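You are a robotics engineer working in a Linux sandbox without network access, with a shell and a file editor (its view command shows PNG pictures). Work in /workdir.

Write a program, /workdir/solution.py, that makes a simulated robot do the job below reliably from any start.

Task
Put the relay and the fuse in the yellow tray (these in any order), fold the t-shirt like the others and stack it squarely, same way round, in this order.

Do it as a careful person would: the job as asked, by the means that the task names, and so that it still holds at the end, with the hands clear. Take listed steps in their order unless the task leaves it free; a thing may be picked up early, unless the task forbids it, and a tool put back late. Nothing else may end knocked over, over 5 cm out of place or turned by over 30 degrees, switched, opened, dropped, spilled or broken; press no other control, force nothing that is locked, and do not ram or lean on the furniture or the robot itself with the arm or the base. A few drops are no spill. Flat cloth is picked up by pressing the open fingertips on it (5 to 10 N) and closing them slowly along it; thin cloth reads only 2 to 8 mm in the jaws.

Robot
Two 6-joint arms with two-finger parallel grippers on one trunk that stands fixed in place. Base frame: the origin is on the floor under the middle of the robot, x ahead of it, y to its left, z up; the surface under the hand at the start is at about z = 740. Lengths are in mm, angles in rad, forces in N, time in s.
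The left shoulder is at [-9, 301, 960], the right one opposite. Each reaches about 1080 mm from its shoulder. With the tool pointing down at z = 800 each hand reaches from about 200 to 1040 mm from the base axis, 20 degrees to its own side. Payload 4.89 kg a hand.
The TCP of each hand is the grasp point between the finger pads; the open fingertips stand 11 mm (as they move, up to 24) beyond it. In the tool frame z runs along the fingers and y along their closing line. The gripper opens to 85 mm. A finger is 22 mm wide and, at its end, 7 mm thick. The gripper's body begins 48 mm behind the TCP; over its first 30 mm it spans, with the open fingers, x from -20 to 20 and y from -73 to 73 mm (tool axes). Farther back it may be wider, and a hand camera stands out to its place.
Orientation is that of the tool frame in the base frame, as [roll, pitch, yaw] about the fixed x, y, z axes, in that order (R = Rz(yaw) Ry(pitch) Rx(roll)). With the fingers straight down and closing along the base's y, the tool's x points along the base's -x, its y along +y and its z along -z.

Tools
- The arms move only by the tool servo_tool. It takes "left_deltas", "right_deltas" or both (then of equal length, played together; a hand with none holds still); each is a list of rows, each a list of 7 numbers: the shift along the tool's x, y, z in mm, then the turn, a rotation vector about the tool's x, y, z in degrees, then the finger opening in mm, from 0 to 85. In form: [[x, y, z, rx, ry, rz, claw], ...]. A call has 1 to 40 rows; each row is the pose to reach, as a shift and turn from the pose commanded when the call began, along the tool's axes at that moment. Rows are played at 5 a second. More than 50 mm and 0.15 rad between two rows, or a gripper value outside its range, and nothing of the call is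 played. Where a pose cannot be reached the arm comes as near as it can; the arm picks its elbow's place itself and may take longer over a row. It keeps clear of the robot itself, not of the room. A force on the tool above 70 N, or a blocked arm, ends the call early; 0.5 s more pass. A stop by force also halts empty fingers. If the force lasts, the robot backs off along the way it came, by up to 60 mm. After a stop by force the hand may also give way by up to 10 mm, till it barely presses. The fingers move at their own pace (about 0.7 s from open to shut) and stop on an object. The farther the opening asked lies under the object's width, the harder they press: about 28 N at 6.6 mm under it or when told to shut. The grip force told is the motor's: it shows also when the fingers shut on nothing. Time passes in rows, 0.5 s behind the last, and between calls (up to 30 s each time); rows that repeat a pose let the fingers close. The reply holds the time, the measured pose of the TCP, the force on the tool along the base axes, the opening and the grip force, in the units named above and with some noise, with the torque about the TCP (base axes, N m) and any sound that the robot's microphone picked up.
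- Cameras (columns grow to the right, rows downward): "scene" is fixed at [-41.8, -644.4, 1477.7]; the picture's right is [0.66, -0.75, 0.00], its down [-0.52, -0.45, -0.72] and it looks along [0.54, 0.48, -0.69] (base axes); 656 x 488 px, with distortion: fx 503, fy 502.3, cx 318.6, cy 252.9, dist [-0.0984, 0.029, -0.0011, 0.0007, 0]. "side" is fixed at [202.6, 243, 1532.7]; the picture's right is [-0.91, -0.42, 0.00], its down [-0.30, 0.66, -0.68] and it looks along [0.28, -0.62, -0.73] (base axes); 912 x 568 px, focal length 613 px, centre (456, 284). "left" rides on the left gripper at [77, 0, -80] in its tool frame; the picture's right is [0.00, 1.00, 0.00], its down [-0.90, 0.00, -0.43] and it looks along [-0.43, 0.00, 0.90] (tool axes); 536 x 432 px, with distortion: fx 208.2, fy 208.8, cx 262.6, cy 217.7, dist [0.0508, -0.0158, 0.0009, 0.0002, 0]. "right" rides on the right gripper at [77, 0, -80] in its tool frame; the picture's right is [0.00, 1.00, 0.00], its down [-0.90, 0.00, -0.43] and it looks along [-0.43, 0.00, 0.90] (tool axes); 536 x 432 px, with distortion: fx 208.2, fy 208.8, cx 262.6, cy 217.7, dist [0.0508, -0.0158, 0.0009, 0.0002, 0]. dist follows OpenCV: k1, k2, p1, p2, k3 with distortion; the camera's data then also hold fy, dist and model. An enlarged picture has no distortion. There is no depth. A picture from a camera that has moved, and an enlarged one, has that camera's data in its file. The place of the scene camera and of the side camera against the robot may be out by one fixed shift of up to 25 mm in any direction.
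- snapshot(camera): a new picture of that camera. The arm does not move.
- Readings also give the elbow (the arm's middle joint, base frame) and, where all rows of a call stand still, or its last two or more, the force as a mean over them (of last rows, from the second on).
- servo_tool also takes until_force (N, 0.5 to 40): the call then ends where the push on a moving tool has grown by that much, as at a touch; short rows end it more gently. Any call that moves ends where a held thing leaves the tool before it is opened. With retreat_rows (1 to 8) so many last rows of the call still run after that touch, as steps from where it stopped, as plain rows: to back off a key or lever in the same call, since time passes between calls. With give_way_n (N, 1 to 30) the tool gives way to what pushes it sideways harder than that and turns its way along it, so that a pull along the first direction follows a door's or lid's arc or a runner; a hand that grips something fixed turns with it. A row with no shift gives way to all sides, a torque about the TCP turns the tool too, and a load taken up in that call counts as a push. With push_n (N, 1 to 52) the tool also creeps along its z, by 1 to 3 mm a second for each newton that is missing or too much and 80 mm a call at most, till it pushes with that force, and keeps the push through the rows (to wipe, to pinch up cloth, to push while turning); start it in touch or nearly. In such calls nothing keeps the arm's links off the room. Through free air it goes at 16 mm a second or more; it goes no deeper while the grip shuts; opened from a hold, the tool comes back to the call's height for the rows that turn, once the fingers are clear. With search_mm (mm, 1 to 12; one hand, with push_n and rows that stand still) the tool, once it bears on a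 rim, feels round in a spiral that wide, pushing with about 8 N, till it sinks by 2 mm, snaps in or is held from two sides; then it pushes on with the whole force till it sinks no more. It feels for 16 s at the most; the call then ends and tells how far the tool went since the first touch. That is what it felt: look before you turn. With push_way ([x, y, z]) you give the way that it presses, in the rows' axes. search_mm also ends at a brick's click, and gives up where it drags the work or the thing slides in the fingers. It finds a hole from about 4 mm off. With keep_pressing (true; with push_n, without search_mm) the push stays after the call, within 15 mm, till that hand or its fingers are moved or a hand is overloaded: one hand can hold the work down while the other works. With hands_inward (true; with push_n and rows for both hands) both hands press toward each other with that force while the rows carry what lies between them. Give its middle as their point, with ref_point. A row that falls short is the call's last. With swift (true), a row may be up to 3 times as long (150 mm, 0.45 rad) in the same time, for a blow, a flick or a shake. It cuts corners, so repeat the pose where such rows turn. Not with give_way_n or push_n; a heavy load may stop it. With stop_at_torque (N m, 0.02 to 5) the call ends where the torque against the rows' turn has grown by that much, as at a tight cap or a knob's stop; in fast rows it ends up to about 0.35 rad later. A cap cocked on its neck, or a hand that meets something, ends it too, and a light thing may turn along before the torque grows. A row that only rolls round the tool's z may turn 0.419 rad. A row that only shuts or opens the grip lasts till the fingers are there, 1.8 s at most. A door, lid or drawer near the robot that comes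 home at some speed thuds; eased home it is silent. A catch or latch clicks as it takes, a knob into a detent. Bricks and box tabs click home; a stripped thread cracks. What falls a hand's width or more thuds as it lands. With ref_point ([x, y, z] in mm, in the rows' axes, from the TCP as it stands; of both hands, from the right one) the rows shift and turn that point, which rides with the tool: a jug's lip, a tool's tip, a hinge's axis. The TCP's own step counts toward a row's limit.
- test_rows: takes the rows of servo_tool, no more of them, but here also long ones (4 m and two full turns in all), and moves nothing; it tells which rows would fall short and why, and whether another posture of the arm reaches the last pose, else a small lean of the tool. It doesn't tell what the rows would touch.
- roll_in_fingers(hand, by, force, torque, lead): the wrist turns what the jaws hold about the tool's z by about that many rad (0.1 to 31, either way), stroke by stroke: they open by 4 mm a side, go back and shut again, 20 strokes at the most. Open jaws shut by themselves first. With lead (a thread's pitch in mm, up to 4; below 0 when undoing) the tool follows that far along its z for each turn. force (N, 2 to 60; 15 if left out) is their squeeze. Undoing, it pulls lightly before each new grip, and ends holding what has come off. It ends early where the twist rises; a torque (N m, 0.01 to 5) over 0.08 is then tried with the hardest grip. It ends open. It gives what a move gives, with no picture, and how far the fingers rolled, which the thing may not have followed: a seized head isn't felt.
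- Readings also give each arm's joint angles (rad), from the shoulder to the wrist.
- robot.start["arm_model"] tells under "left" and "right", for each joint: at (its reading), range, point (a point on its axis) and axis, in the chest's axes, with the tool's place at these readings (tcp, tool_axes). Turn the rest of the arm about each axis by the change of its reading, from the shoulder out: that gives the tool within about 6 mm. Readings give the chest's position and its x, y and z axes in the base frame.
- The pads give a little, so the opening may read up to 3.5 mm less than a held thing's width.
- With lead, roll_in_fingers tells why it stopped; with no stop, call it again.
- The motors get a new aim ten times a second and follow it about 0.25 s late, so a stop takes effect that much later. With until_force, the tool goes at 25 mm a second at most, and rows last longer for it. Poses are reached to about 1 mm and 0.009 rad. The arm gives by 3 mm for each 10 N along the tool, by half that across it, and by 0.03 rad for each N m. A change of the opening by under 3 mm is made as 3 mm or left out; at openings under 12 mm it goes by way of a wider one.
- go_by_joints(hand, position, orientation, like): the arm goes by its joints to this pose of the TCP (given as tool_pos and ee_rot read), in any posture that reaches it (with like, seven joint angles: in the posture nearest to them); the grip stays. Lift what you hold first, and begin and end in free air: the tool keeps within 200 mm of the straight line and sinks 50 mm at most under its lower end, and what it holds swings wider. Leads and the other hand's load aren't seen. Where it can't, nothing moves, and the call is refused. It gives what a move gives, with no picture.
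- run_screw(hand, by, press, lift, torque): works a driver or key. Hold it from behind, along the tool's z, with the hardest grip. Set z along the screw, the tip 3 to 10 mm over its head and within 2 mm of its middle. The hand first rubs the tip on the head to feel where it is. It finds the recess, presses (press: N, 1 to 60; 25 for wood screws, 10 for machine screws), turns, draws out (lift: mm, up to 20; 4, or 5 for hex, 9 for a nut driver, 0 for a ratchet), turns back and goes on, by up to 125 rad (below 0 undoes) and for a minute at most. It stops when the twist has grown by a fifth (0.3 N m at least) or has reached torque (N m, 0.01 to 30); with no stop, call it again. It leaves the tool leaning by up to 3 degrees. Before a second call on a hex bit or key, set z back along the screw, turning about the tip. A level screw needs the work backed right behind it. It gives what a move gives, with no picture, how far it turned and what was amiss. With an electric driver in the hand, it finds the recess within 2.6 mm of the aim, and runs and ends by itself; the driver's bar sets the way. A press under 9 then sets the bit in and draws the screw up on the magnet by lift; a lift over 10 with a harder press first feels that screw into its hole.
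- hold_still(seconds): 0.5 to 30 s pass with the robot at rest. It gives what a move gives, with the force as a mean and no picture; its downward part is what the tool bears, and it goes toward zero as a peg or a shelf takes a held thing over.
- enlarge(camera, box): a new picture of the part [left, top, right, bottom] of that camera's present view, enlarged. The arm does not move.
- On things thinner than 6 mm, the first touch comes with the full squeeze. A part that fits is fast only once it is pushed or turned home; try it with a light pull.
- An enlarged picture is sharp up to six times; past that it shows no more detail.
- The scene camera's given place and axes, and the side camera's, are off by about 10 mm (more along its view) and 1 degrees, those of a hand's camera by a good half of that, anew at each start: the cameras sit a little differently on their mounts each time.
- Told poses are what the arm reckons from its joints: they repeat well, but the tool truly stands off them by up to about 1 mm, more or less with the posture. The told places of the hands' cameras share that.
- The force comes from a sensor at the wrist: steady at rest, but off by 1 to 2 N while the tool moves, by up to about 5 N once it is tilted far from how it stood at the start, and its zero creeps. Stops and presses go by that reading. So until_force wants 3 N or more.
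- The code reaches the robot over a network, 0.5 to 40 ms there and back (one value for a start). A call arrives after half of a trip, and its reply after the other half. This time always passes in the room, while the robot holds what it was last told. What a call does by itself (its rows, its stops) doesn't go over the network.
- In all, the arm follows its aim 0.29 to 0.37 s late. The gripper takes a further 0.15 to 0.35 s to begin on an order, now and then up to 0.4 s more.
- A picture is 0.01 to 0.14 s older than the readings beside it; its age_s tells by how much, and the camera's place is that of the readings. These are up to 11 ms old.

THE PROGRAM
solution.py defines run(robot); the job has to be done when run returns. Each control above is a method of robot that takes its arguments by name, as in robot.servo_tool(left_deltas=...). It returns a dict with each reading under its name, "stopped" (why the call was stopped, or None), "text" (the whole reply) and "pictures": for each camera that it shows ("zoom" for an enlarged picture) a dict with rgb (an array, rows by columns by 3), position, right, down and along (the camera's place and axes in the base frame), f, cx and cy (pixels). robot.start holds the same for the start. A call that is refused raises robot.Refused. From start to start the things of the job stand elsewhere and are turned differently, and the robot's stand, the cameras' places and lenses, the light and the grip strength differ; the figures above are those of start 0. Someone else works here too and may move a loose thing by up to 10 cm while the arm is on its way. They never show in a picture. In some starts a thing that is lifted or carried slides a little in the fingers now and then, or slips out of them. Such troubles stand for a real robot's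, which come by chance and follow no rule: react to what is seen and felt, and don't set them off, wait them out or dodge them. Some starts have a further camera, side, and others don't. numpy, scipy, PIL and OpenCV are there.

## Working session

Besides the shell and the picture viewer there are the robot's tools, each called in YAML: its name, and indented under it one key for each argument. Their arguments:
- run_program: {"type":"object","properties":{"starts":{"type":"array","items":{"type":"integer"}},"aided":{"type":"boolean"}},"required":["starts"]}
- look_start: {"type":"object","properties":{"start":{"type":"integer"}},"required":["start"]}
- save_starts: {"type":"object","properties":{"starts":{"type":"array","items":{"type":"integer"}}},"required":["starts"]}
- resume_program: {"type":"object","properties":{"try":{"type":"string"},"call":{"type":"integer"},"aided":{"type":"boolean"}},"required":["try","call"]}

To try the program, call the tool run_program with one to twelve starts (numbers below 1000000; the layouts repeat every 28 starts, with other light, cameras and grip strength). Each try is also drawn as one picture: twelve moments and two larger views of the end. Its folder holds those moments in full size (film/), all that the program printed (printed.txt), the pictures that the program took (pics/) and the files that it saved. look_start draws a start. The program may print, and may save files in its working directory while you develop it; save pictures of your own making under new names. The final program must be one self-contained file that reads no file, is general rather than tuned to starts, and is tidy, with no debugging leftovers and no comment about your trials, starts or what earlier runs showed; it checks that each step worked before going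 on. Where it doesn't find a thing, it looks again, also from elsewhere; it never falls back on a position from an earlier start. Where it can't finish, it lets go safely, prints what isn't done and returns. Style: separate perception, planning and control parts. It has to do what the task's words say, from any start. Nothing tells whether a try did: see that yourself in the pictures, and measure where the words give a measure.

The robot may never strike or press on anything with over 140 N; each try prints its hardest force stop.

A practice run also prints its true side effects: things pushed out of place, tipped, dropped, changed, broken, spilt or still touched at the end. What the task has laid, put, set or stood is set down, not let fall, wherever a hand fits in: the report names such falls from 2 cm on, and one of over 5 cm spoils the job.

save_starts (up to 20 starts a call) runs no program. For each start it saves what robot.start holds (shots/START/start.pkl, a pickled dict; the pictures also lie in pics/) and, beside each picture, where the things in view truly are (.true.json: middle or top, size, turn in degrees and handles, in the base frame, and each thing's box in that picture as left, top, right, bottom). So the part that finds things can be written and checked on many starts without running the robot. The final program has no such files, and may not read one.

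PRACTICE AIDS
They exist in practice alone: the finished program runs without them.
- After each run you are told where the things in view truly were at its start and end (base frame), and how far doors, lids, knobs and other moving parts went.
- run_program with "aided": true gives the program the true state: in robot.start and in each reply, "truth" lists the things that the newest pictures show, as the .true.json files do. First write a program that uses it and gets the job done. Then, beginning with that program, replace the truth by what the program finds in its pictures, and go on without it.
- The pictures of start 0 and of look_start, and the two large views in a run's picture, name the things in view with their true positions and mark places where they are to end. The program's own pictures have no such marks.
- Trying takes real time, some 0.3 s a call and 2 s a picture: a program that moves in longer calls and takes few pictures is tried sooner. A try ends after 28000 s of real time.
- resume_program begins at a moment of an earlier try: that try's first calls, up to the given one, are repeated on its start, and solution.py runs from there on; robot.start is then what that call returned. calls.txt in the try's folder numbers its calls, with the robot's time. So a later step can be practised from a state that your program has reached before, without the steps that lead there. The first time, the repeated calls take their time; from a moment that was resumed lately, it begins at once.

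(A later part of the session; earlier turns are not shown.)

View /tmp/a.jpg

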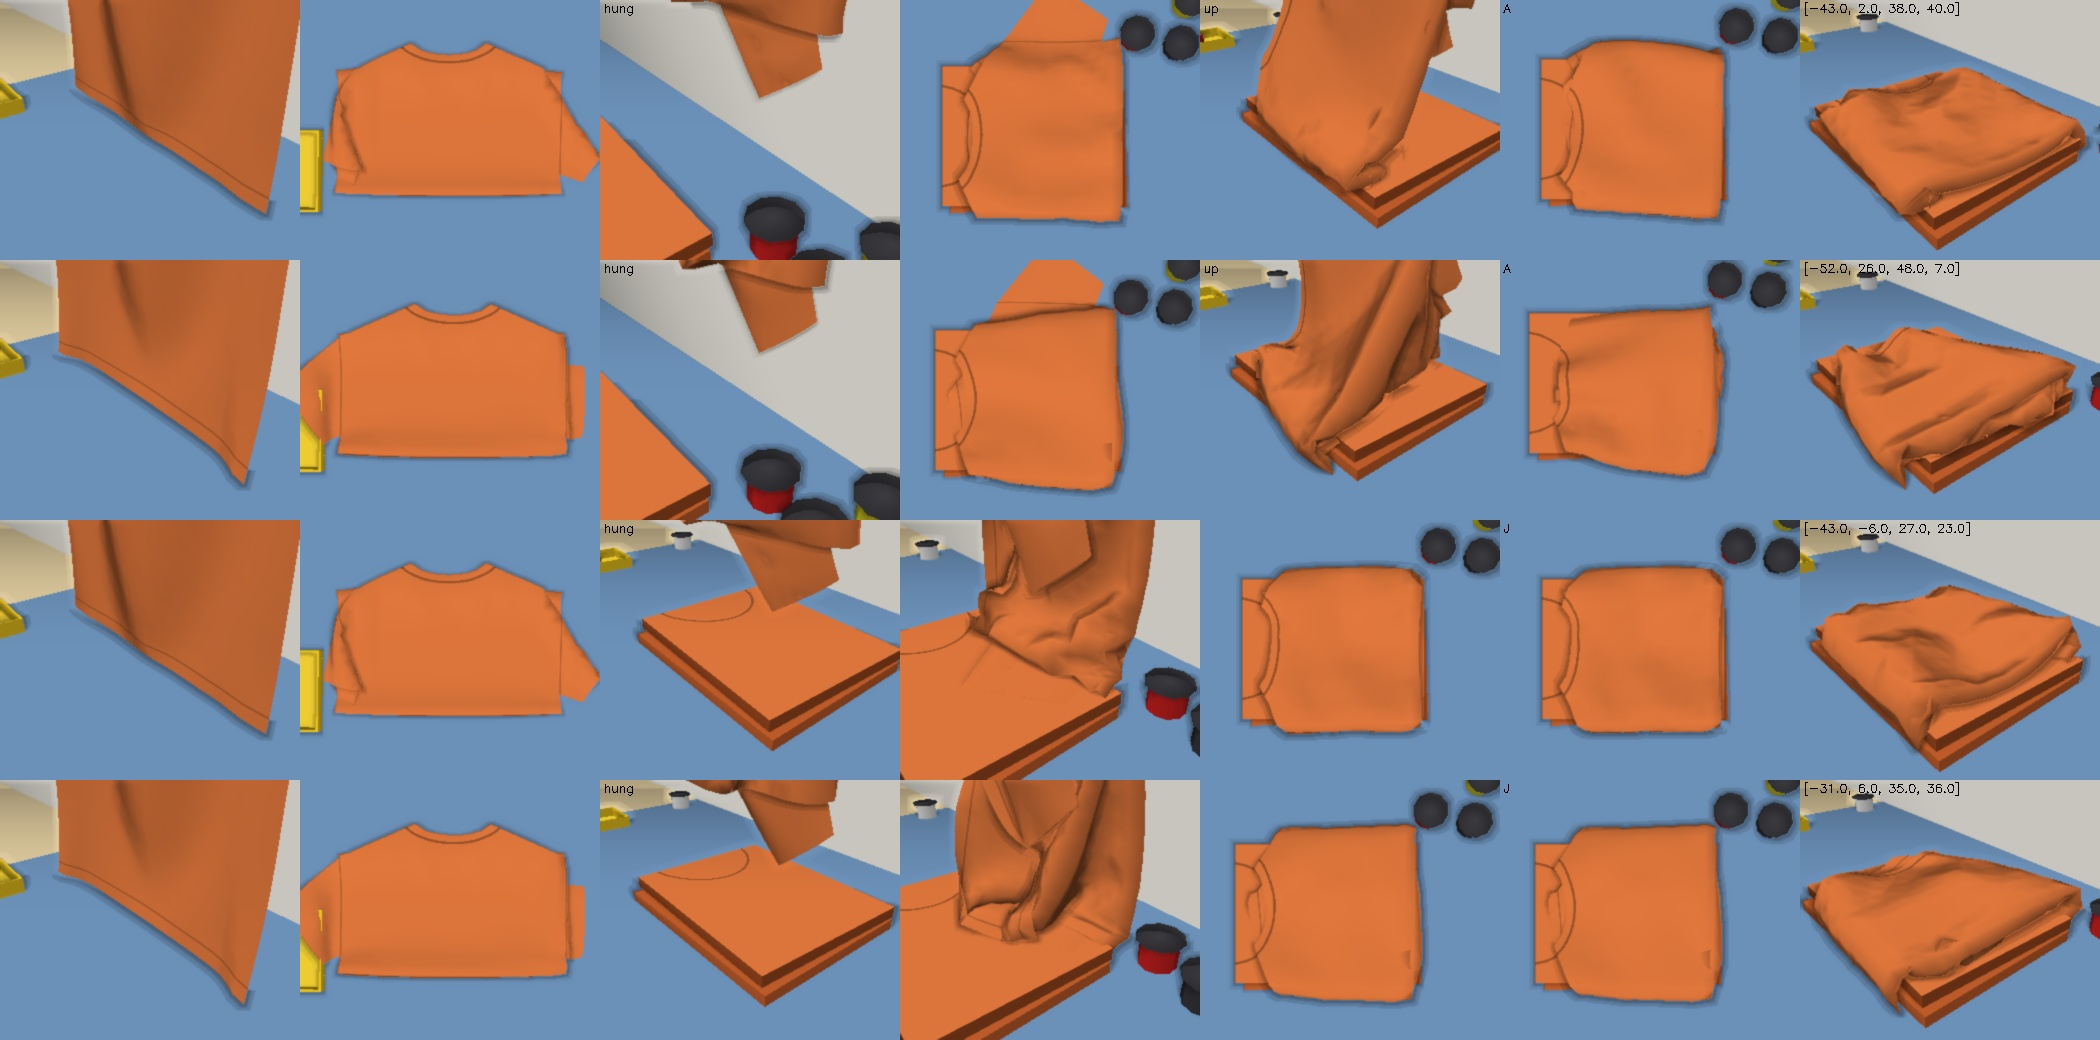

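```bash
cd /workdir; grep -n -A5 '#44 t' runs/013_start6/log.txt | cut -c1-170; echo; grep -B7 'stop 126' runs/013_start16/log.txt | cut -c1-170; echo; grep -A16 'stop 134' runs/013_start24/log.txt | grep -v '\^\|~~' | cut -c1-230; grep -B4 'stop 134' runs/013_start24/log.txt | cut -c1-200; cat runs/013_start*/log.txt | grep '\] shut' | grep -o 'g[0-9.]*' | sort | uniq -c | sort -k2.2n | awk '{printf "%s:%s ", $2,$1}'; echo; sed -n 1,118p src/b_see.py
```

```text
10:[#44 t=60.7 real=430] end | R 535 -330 1100 6 0 25 F1,2,-1 g5.0
11-      ~ 522,-334,937 503,-356,742 562,-145,741 603,-271,798 524,-340,748 top 1113
12-[#46 t=65.0 real=481] down | L 553 -156 762 -100 -0 -0 F-1,0,3 g49.5 R 535 -330 1100 6 0 25 F1,2,-1 g5.0
13-[#47 t=67.4 real=520] shut | L 577 -160 767 -100 -0 -0 F-1,0,-0 g5.0 R 535 -330 1100 6 0 25 F1,2,-1 g5.0
14-   stop 49 stopped in row 4 (left hand): the held thing left the tool; the commanded pose is now the measured one
15-[#50 t=70.9 real=598] TROUBLE a move was cut short: stopped in row 4 (left hand): the held thing left the tool; the commanded pose is now the measured one | L 556 -95 

      ~ 498,76,1092 510,66,1509 521,93,1138 458,-8,839 581,20,991 top 1567
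[#118 t=174.6 real=2366] end | R 465 -257 1180 109 0 25 F0,1,-0 g4.8
      ~ 490,-203,766 493,-254,1127 543,-226,767 422,-114,594 567,-160,757 top 1200
[#121 t=176.1 real=2395] end | R 465 -327 1115 109 0 25 F0,1,-0 g4.8
      ~ 491,-206,762 494,-323,1063 544,-231,761 422,-114,594 578,-171,753 top 1135
[#123 t=180.3 real=2461] down | L 420 -133 762 -53 0 -0 F-2,-0,10 g51.2 R 465 -327 1115 109 0 25 F1,1,-0 g4.8
[#124 t=182.7 real=2516] shut | L 440 -118 767 -53 0 -0 F-3,-2,7 g5.8 R 465 -327 1115 109 0 25 F1,1,-0 g4.8
   stop 126 stopped in row 5 (left hand): the held thing left the tool; the commanded pose is now the measured one

   stop 134 stopped in row 6 (right hand): the force on the tool passed its limit at 70 N (the readings are from after the stop); the commanded pose is now the me
[#135 t=206.1 real=2749] TROUBLE a move was cut short: stopped in row 6 (right hand): the force on the tool passed its limit at 70 N (the readings are from after the stop); the commanded pose is now the measured one | R 541 -102 1
      ~ 549,-119,1344 483,-128,1033 592,-64,741 602,48,847 465,32,751 top 1409
  File "solution.py", line 1232, in shake_out
    course = self.lay_end(holder, 1180 if left == 1 else 1100)
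  File "solution.py", line 1114, in lay_end
    self.hands.move(({hand: [self.to(hand, tip + 40 * course, low + 290), self.to(hand, end, low, lean=-25 * course)]}, 350))
  File "solution.py", line 1459, in move2
    try: _move(s, *legs, **k)
  File "solution.py", line 792, in move
    self.run(*stages)
  File "solution.py", line 776, in run
    raise Trouble('a move was cut short: %s' % why)
[#130 t=198.8 real=2595] down | R 645 -323 762 -9 0 -0 F-2,-1,10 g50.8
[#131 t=201.2 real=2630] shut | R 649 -298 767 -9 0 -0 F-0,-2,7 g3.2
[#133 t=204.4 real=2704] hung | R 540 -6 1550 -9 39 21 F2,0,-1 g3.2
      ~ 571,-22,1483 601,-118,1181 639,128,826 584,159,990 472,54,808 top 1552
   stop 134 stopped in row 6 (right hand): the force on the tool passed its limit at 70 N (the readings are from after the stop); the commanded pose is now the me
g12.5:1 g2.3:1 g3.1:1 g3.8:1 g4.0:1 g4.4:1 g4.9:1 g5.6:1 g5.7:1 g5.8:1 g6.1:1 g6.2:1 g6.4:1 g6.5:1 g7.0:1 g7.1:1 g7.2:1 g7.3:1 g7.6:1 g7.7:1 g8.2:1 g9.2:1 g2.9:2 g3.3:2 g5.1:2 g5.2:2 g5.3:2 g5.9:2 g6.3:2 g6.6:2 g6.7:2 g6.9:2 g3.5:3 g4.7:3 g3.2:4 g5.0:4 g8.3:4 g4.1:5 g4.8:5 g3.6:6 g3.9:11 g4.3:15 


# ======================================================================================
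# Perception: pictures and things
# ======================================================================================
UNKNOWN, MAT, CLOTH, YELLOW, RED, PALE = range(6)
MAT_COLOUR = vec(110, 145, 185)
# Outline of an open fingertip in its hand's camera (across and down, per unit of depth), and its depth.
FINGER = np.array([[0.496, 0.251], [0.46, 0.203], [0.39, 0.203], [0.363, 0.316], [0.37, 0.357], [0.415, 0.459]])
FINGER_DEPTH = 112.0


def sample(image, u, v, mode=cv2.INTER_LINEAR):
    """The image at the given columns and rows, in an array of any shape."""
    flat = np.zeros((2, -(-u.size // 1024) * 1024), np.float32)
    flat[:, :u.size] = u.ravel(), v.ravel()
    values = cv2.remap(image, flat[0].reshape(-1, 1024), flat[1].reshape(-1, 1024), mode)
    return values.reshape(flat.shape[1], -1)[:u.size].reshape(u.shape + image.shape[2:])


def along_outline(corners, step, closed=True):
    """Evenly spaced points on a polygon, with the normals that point to the right of its course."""
    points, normals = [], []
    for a, b in zip(corners, np.roll(corners, -1, 0) if closed else corners[1:]):
        count = max(1, int(round(norm(b - a) / step)))
        points.append(a + np.outer((np.arange(count) + 0.5) / count, b - a))
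        normals.append(np.tile(-across(unit(b - a)), (count, 1)))
    return np.vstack(points), np.vstack(normals)


def polish(cost, guess, steps):
    """The nearest minimum of a cost."""
    simplex = guess + np.vstack([0 * steps, np.diag(steps)])
    return minimize(cost, guess, method='Nelder-Mead', options=dict(initial_simplex=simplex, xatol=0.2, fatol=1e-3)).x


def disc(radius):
    return cv2.getStructuringElement(cv2.MORPH_ELLIPSE, (2 * int(radius) + 1,) * 2)


def grown(mask, radius):
    return (cv2.dilate if radius > 0 else cv2.erode)(mask.astype(np.uint8), disc(abs(radius))) > 0


def blobs(mask, least):
    """The connected parts of a mask that have at least so many pixels, largest first."""
    count, labels, stats, _ = cv2.connectedComponentsWithStats(mask.astype(np.uint8))
    order = sorted(range(1, count), key=lambda i: -stats[i, cv2.CC_STAT_AREA])
    return [labels == i for i in order if stats[i, cv2.CC_STAT_AREA] >= least]


class View:
    """One picture: where its pixels look and what kind of surface each shows."""

    def __init__(self, picture, mount=(0.0, 0.0, 0.0, 0.0)):
        self.axes = np.array([picture[k] for k in ('right', 'down', 'along')], float)
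        self.position = vec(*picture['position']) + vec(*mount[:3]) @ self.axes
        self.axes = Rotation.from_rotvec([0, 0, -mount[3]]).as_matrix() @ self.axes
        self.lens = np.array([[picture['f'], 0, picture['cx']],
                              [0, picture.get('fy', picture['f']), picture['cy']], [0, 0, 1]])
        self.dist = vec(*picture.get('dist', np.zeros(5)))
        rgb = cv2.GaussianBlur(np.asarray(picture['rgb'], np.float32), (0, 0), 0.6)
        blue = (rgb[..., 2] > 1.15 * rgb[..., 0]) & (rgb[..., 2] > 70)
        self.rgb = rgb * (MAT_COLOUR / np.median(rgb[blue], 0) if blue.mean() > 0.03 else np.ones(3)).astype('f4')
        hue, sat, self.value = cv2.split(cv2.cvtColor(self.rgb / 255, cv2.COLOR_RGB2HSV))
        hue, lit = (hue + 90) % 360 - 90, self.value > 0.2
        self.kind = np.select([(hue > 190) & (hue < 235) & (sat > 0.24) & (self.value > 0.3),
                               (hue > 9) & (hue < 29) & (sat > 0.42) & lit,
                               (hue > 40) & (hue < 70) & (sat > np.where(self.value > 0.95, 0.36, 0.5)) & lit,
                               (hue > -30) & (hue < 5) & (sat > 0.38) & lit,
                               (sat <= 0.24) & (self.value > 0.55)], [MAT, CLOTH, YELLOW, RED, PALE]).astype(np.uint8)

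    def pixels(self, x, y):
        k1, k2, p1, p2, k3 = self.dist.tolist()
        r2 = np.minimum(x * x + y * y, 4.0)
        bulge = 1 + r2 * (k1 + r2 * (k2 + r2 * k3))
        return ((x * bulge + 2 * p1 * x * y + p2 * (r2 + 2 * x * x)) * self.lens[0, 0] + self.lens[0, 2],
                (y * bulge + 2 * p2 * x * y + p1 * (r2 + 2 * y * y)) * self.lens[1, 1] + self.lens[1, 2])

    def project(self, xy, z):
        local = (xy - self.position[:2]) @ self.axes[:, :2].T + np.multiply.outer(z - self.position[2], self.axes[:, 2])
        depth = np.maximum(local[..., 2], 1e-3)
        return self.pixels(np.clip(local[..., 0] / depth, -9, 9), np.clip(local[..., 1] / depth, -9, 9))

    def kinds(self, xy, z):
        return sample(self.kind, *self.project(xy, z), cv2.INTER_NEAREST)

    def rays(self, mask):
        pixels = np.argwhere(mask)[:, None, ::-1].astype(np.float64)
        flat = cv2.undistortPoints(np.ascontiguousarray(pixels), self.lens, self.dist)[:, 0]
        return np.c_[flat, np.ones(len(flat))] @ self.axes

    def on_level(self, mask, z):
        """Where the marked pixels meet a level plane."""
        rays = self.rays(mask)
        return self.position[:2] + rays[:, :2] * (z - self.position[2]) / np.minimum(rays[:, 2:], -0.05)

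    def mount_error(self):
        """Shift and roll of a hand's camera, from where its open fingertips show; None if unclear."""
        steps = np.arange(-0.11, 0.11, 0.002)
        shifts = np.stack(np.meshgrid(steps, steps), -1).reshape(-1, 1, 2)
        found = []
        for side in (-1, 1):
            points, normals = (a * (side, 1) for a in along_outline(FINGER, 0.012, closed=False))
            dark, light = (sample(self.value, *self.pixels(*np.moveaxis(points + shifts + s * normals, -1, 0)))
                           for s in (0.008, -0.008))
            score = np.tanh((light - dark) / 0.2).mean(1) - 0.5 * dark.mean(1)
            if score.max() < 0.45:
                return None
            found.append(shifts[score > score.max() - 0.02].mean((0, 1)))
        middle, spread = (found[0] + found[1]) / 2, (found[1] - found[0]) / 0.8
        shift = FINGER_DEPTH * vec(-middle[0] - 0.28 * spread[1], 0.28 * spread[0] - middle[1], spread[0])
        return np.r_[shift, -spread[1]]


class Patch(namedtuple('Patch', 'centre angle length width')):
    """A rectangle on the table; its length runs along its angle."""
```

```bash
cd /workdir; ls; wc -l src/*.py; cat mk.sh; cat src/a_head.py src/b_see.py
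```

```text
dev
mk.sh
pics
runs
shots
sim
solution.py
src
src_v1
start0
view
    55 src/a_head.py
   119 src/b2_cloth.py
   235 src/b_see.py
   161 src/c_kin.py
    98 src/d2_plan.py
    42 src/d_plan.py
   111 src/e_ctl.py
   203 src/f_job.py
   371 src/g_shirt.py
   179 src/x5.py
   201 src/x6.py
    34 src/y1.py
     2 src/z0.py
    92 src/z1.py
    24 src/z2.py
     2 src/z_lanes.py
  1929 total
#!/bin/bash
cd /workdir/src; cat a_head.py b_see.py b2_cloth.py c_kin.py d_plan.py d2_plan.py e_ctl.py f_job.py g_shirt.py z0.py z_lanes.py z1.py > ../solution.py
"""Puts the relay and the fuse in the tray, then folds the T-shirt and stacks it on the pile."""
import itertools
from collections import namedtuple
from contextlib import suppress

import cv2
import numpy as np
from scipy import ndimage
from scipy.optimize import minimize
from scipy.spatial.transform import Rotation

# Lengths are in mm, angles in degrees, forces in N, all in the base frame.
TABLE = 740.0
PILE_TOP = TABLE + 39
PACKET = (372.0, 286.0)
HANDS = ('left', 'right')
SIDE = {'left': 1, 'right': -1}
OTHER = {'left': 'right', 'right': 'left'}
UP = np.array([0.0, 0.0, 1.0])
norm = np.linalg.norm


class Trouble(Exception):
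    """A step did not work out."""


def vec(*values):
    return np.array(values, float)


def unit(v):
    return v / np.maximum(norm(v, axis=-1, keepdims=True), 1e-9)


def way(angle):
    """Level unit vector at an angle from the x axis."""
    return vec(np.cos(np.radians(angle)), np.sin(np.radians(angle)))


def angle_of(v):
    return np.degrees(np.arctan2(v[..., 1], v[..., 0]))


def wrap(angle, period=360.0):
    return (angle + period / 2) % period - period / 2


def across(v):
    """A level vector turned a quarter turn to the left."""
    return vec(-v[1], v[0])


def at(xy, z):
    return vec(xy[0], xy[1], z)



# ======================================================================================
# Perception: pictures and things
# ======================================================================================
UNKNOWN, MAT, CLOTH, YELLOW, RED, PALE = range(6)
MAT_COLOUR = vec(110, 145, 185)
# Outline of an open fingertip in its hand's camera (across and down, per unit of depth), and its depth.
FINGER = np.array([[0.496, 0.251], [0.46, 0.203], [0.39, 0.203], [0.363, 0.316], [0.37, 0.357], [0.415, 0.459]])
FINGER_DEPTH = 112.0


def sample(image, u, v, mode=cv2.INTER_LINEAR):
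    """The image at the given columns and rows, in an array of any shape."""
    flat = np.zeros((2, -(-u.size // 1024) * 1024), np.float32)
    flat[:, :u.size] = u.ravel(), v.ravel()
    values = cv2.remap(image, flat[0].reshape(-1, 1024), flat[1].reshape(-1, 1024), mode)
    return values.reshape(flat.shape[1], -1)[:u.size].reshape(u.shape + image.shape[2:])


def along_outline(corners, step, closed=True):
    """Evenly spaced points on a polygon, with the normals that point to the right of its course."""
    points, normals = [], []
    for a, b in zip(corners, np.roll(corners, -1, 0) if closed else corners[1:]):
        count = max(1, int(round(norm(b - a) / step)))
        points.append(a + np.outer((np.arange(count) + 0.5) / count, b - a))
        normals.append(np.tile(-across(unit(b - a)), (count, 1)))
    return np.vstack(points), np.vstack(normals)


def polish(cost, guess, steps):
    """The nearest minimum of a cost."""
    simplex = guess + np.vstack([0 * steps, np.diag(steps)])
    return minimize(cost, guess, method='Nelder-Mead', options=dict(initial_simplex=simplex, xatol=0.2, fatol=1e-3)).x


def disc(radius):
    return cv2.getStructuringElement(cv2.MORPH_ELLIPSE, (2 * int(radius) + 1,) * 2)


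def grown(mask, radius):
    return (cv2.dilate if radius > 0 else cv2.erode)(mask.astype(np.uint8), disc(abs(radius))) > 0


def blobs(mask, least):
    """The connected parts of a mask that have at least so many pixels, largest first."""
    count, labels, stats, _ = cv2.connectedComponentsWithStats(mask.astype(np.uint8))
    order = sorted(range(1, count), key=lambda i: -stats[i, cv2.CC_STAT_AREA])
    return [labels == i for i in order if stats[i, cv2.CC_STAT_AREA] >= least]


class View:
    """One picture: where its pixels look and what kind of surface each shows."""

    def __init__(self, picture, mount=(0.0, 0.0, 0.0, 0.0)):
        self.axes = np.array([picture[k] for k in ('right', 'down', 'along')], float)
        self.position = vec(*picture['position']) + vec(*mount[:3]) @ self.axes
        self.axes = Rotation.from_rotvec([0, 0, -mount[3]]).as_matrix() @ self.axes
        self.lens = np.array([[picture['f'], 0, picture['cx']],
                              [0, picture.get('fy', picture['f']), picture['cy']], [0, 0, 1]])
        self.dist = vec(*picture.get('dist', np.zeros(5)))
        rgb = cv2.GaussianBlur(np.asarray(picture['rgb'], np.float32), (0, 0), 0.6)
        blue = (rgb[..., 2] > 1.15 * rgb[..., 0]) & (rgb[..., 2] > 70)
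        self.rgb = rgb * (MAT_COLOUR / np.median(rgb[blue], 0) if blue.mean() > 0.03 else np.ones(3)).astype('f4')
        hue, sat, self.value = cv2.split(cv2.cvtColor(self.rgb / 255, cv2.COLOR_RGB2HSV))
        hue, lit = (hue + 90) % 360 - 90, self.value > 0.2
        self.kind = np.select([(hue > 190) & (hue < 235) & (sat > 0.24) & (self.value > 0.3),
                               (hue > 9) & (hue < 29) & (sat > 0.42) & lit,
                               (hue > 40) & (hue < 70) & (sat > np.where(self.value > 0.95, 0.36, 0.5)) & lit,
                               (hue > -30) & (hue < 5) & (sat > 0.38) & lit,
                               (sat <= 0.24) & (self.value > 0.55)], [MAT, CLOTH, YELLOW, RED, PALE]).astype(np.uint8)

    def pixels(self, x, y):
        k1, k2, p1, p2, k3 = self.dist.tolist()
        r2 = np.minimum(x * x + y * y, 4.0)
        bulge = 1 + r2 * (k1 + r2 * (k2 + r2 * k3))
        return ((x * bulge + 2 * p1 * x * y + p2 * (r2 + 2 * x * x)) * self.lens[0, 0] + self.lens[0, 2],
                (y * bulge + 2 * p2 * x * y + p1 * (r2 + 2 * y * y)) * self.lens[1, 1] + self.lens[1, 2])

    def project(self, xy, z):
        local = (xy - self.position[:2]) @ self.axes[:, :2].T + np.multiply.outer(z - self.position[2], self.axes[:, 2])
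        depth = np.maximum(local[..., 2], 1e-3)
        return self.pixels(np.clip(local[..., 0] / depth, -9, 9), np.clip(local[..., 1] / depth, -9, 9))

    def kinds(self, xy, z):
        return sample(self.kind, *self.project(xy, z), cv2.INTER_NEAREST)

    def rays(self, mask):
        pixels = np.argwhere(mask)[:, None, ::-1].astype(np.float64)
        flat = cv2.undistortPoints(np.ascontiguousarray(pixels), self.lens, self.dist)[:, 0]
        return np.c_[flat, np.ones(len(flat))] @ self.axes

    def on_level(self, mask, z):
        """Where the marked pixels meet a level plane."""
        rays = self.rays(mask)
        return self.position[:2] + rays[:, :2] * (z - self.position[2]) / np.minimum(rays[:, 2:], -0.05)

    def mount_error(self):
        """Shift and roll of a hand's camera, from where its open fingertips show; None if unclear."""
        steps = np.arange(-0.11, 0.11, 0.002)
        shifts = np.stack(np.meshgrid(steps, steps), -1).reshape(-1, 1, 2)
        found = []
        for side in (-1, 1):
            points, normals = (a * (side, 1) for a in along_outline(FINGER, 0.012, closed=False))
            dark, light = (sample(self.value, *self.pixels(*np.moveaxis(points + shifts + s * normals, -1, 0)))
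                           for s in (0.008, -0.008))
            score = np.tanh((light - dark) / 0.2).mean(1) - 0.5 * dark.mean(1)
            if score.max() < 0.45:
                return None
            found.append(shifts[score > score.max() - 0.02].mean((0, 1)))
        middle, spread = (found[0] + found[1]) / 2, (found[1] - found[0]) / 0.8
        shift = FINGER_DEPTH * vec(-middle[0] - 0.28 * spread[1], 0.28 * spread[0] - middle[1], spread[0])
        return np.r_[shift, -spread[1]]


class Patch(namedtuple('Patch', 'centre angle length width')):
    """A rectangle on the table; its length runs along its angle."""

    def local(self, xy):
        return (xy - self.centre) @ np.array([way(self.angle), way(self.angle + 90)]).T

    def point(self, ahead, left):
        return self.centre + ahead * way(self.angle) + left * way(self.angle + 90)

    def outside(self, xy):
        """How far points lie outside of it; negative inside."""
        return (abs(self.local(xy)) - vec(self.length, self.width) / 2).max(-1)

    def nearest(self, xy, margin):
        """The nearest point that lies inside by a margin."""
        half = vec(self.length, self.width) / 2 - margin
        return self.point(*np.clip(self.local(xy), -half, half))

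    def corners(self):
        return np.array([self.point(a * self.length / 2, b * self.width / 2)
                         for a, b in ((1, -1), (1, 1), (-1, 1), (-1, -1))])

    @staticmethod
    def around(points):
        centre, (a, b), angle = cv2.minAreaRect(points.astype(np.float32))
        return Patch(vec(*centre), wrap(angle + 90 * (b > a), 180), max(a, b), min(a, b))


class Chart:
    """A level grid over a part of the table."""

    def __init__(self, low, high, step):
        self.low, self.step = vec(*low), step
        self.xy = np.stack(np.meshgrid(*(np.arange(a, b, step) for a, b in zip(low, high)), indexing='ij'), -1)

    def read(self, image, xy, mode=cv2.INTER_NEAREST):
        cells = (xy - self.low) / self.step
        return sample(image, cells[..., 1], cells[..., 0], mode)

    def outline(self, mask):
        """The outer border of a mask, counter-clockwise."""
        found = cv2.findContours(mask.astype(np.uint8), cv2.RETR_EXTERNAL, cv2.CHAIN_APPROX_NONE)[0]
        return self.low + self.step * max(found, key=len)[:, 0, ::-1]


def find_mat(views):
    """The blue mat, whose edges run along the base's axes."""
    chart = Chart((0, -1700), (1600, 1100), 5.0)
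    parts = blobs(grown(grown(np.any([v.kinds(chart.xy, TABLE) == MAT for v in views], 0), -2), 5), 6000)
    if not parts:
        return None
    rows, columns = (np.flatnonzero(n > 0.25 * n.max())[[0, -1]] for n in (parts[0].sum(1), parts[0].sum(0)))
    low, high = chart.xy[rows[0] + 3, columns[0] + 3], chart.xy[rows[1] - 3, columns[1] - 3]
    return Patch((low + high) / 2, 0.0, *(high - low))


def find_tray(views, mat):
    """The tray's rim, from the view that shows it best."""
    found = []
    for view in views:
        for part in blobs(view.kind == YELLOW, 300)[:3]:
            rim = Patch.around(view.on_level(part, TABLE + 27))
            cut = part[[0, -1]].any() or part[:, [0, -1]].any()
            if not cut and mat.outside(rim.centre) < 120 and 145 < rim.length < 215 and 110 < rim.width < 175:
                found.append((norm(view.position[:2] - rim.centre), rim))
    return min(found, key=lambda f: f[0])[1] if found else None


def find_parts(view, name, mat):
    """All that may be the relay or the fuse, as (flaw, outline), best first."""
    kind, ground = view.kind, np.isin(view.kind, (MAT, YELLOW))
    redness = (view.rgb[..., 0] - view.rgb[..., 1]) / (view.rgb.sum(-1) + 30)
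    enclosed = grown(grown(ground, 22), -23)
    seeds = [kind == RED, np.isin(kind, (RED, CLOTH))] if name == 'relay' else [grown(grown((kind == PALE) & enclosed, -1), 1)]
    seeds.append(grown(grown(~ground & enclosed, -2), 2))
    found = []
    for part in (p for mask in seeds for p in blobs(grown(grown(mask, 2), -2), 14)[:40]):
        if part.sum() > 9000 or part[[0, -1]].any() or part[:, [0, -1]].any():
            continue
        hull = cv2.convexHull(np.ascontiguousarray(np.argwhere(part)[:, ::-1]).astype(np.int32))
        part = cv2.fillConvexPoly(np.zeros(kind.shape, np.uint8), hull, 1) > 0
        points = view.on_level(part, TABLE + (19 if name == 'relay' else 23))
        box = Patch.around(points)._replace(centre=points.mean(0))
        if mat.outside(box.centre) > 60 or not (13 < box.width < 55 and box.length < 95):
            continue
        near = grown(part, 2 + 0.12 * np.sqrt(part.sum()))
        ring = near & ~grown(part, 1)
        grey = (kind == UNKNOWN) & (view.value < 0.38) & (abs(redness) < 0.03)
        red = (redness[part] > 0.08).mean()
        flaw = 3 * grey[near].mean() + 0.5 * (1 - ground[ring].mean()) + (kind[ring] == CLOTH).mean()
        if name == 'relay':
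            flaw += abs(box.width - 30) / 25 + 4 * max(0, 0.4 - red) + 0.5 * ((kind[part] == PALE).mean() < 0.02)
        else:
            flaw += abs(box.width - 23) / 20 + 4 * red + 2 * max(0, 0.5 - (kind[part] == PALE).mean())
            flaw += 6 * np.isin(kind[grown(part, 2)], (RED, CLOTH)).mean()
        if flaw < 0.75:
            found.append((flaw + norm(box.centre - view.position[:2]) / 2000, box))
    return sorted(found, key=lambda f: f[0])


def find_pile(views, mat):
    """The folded shirts: the rectangle that has cloth inside and mat around it."""
    chart = Chart(mat.centre - vec(mat.length, mat.width) / 2 - 60, mat.centre + vec(mat.length, mat.width) / 2 + 60, 3.0)
    kinds = [v.kinds(chart.xy, PILE_TOP) for v in views]
    bare = np.any([k == MAT for k in kinds], 0)
    cloth = np.any([k == CLOTH for k in kinds], 0) & ~bare & (mat.outside(chart.xy) < 20)
    depth = ndimage.distance_transform_edt(cloth) * chart.step
    if depth.max() < 0.4 * PACKET[1]:
        return None
    field = cv2.GaussianBlur(cloth.astype('f4') - bare, (0, 0), 2.0)

    def misfit(p):
        points, normals = along_outline(Patch(p[:2], p[2], *PACKET).corners(), 12.0)
        return (chart.read(field, points + 7 * normals, cv2.INTER_LINEAR)
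                - chart.read(field, points - 7 * normals, cv2.INTER_LINEAR)).mean()

    seeds = chart.xy[depth > 0.85 * depth.max()]
    tries = [np.r_[xy, a] for xy in seeds[::len(seeds) // 25 + 1] for a in range(-90, 90, 10)]
    best = min((polish(misfit, p, vec(10, 10, 3)) for p in sorted(tries, key=misfit)[:4]), key=misfit)
    return Patch(best[:2], best[2], *PACKET) if misfit(best) < -0.8 else None
```

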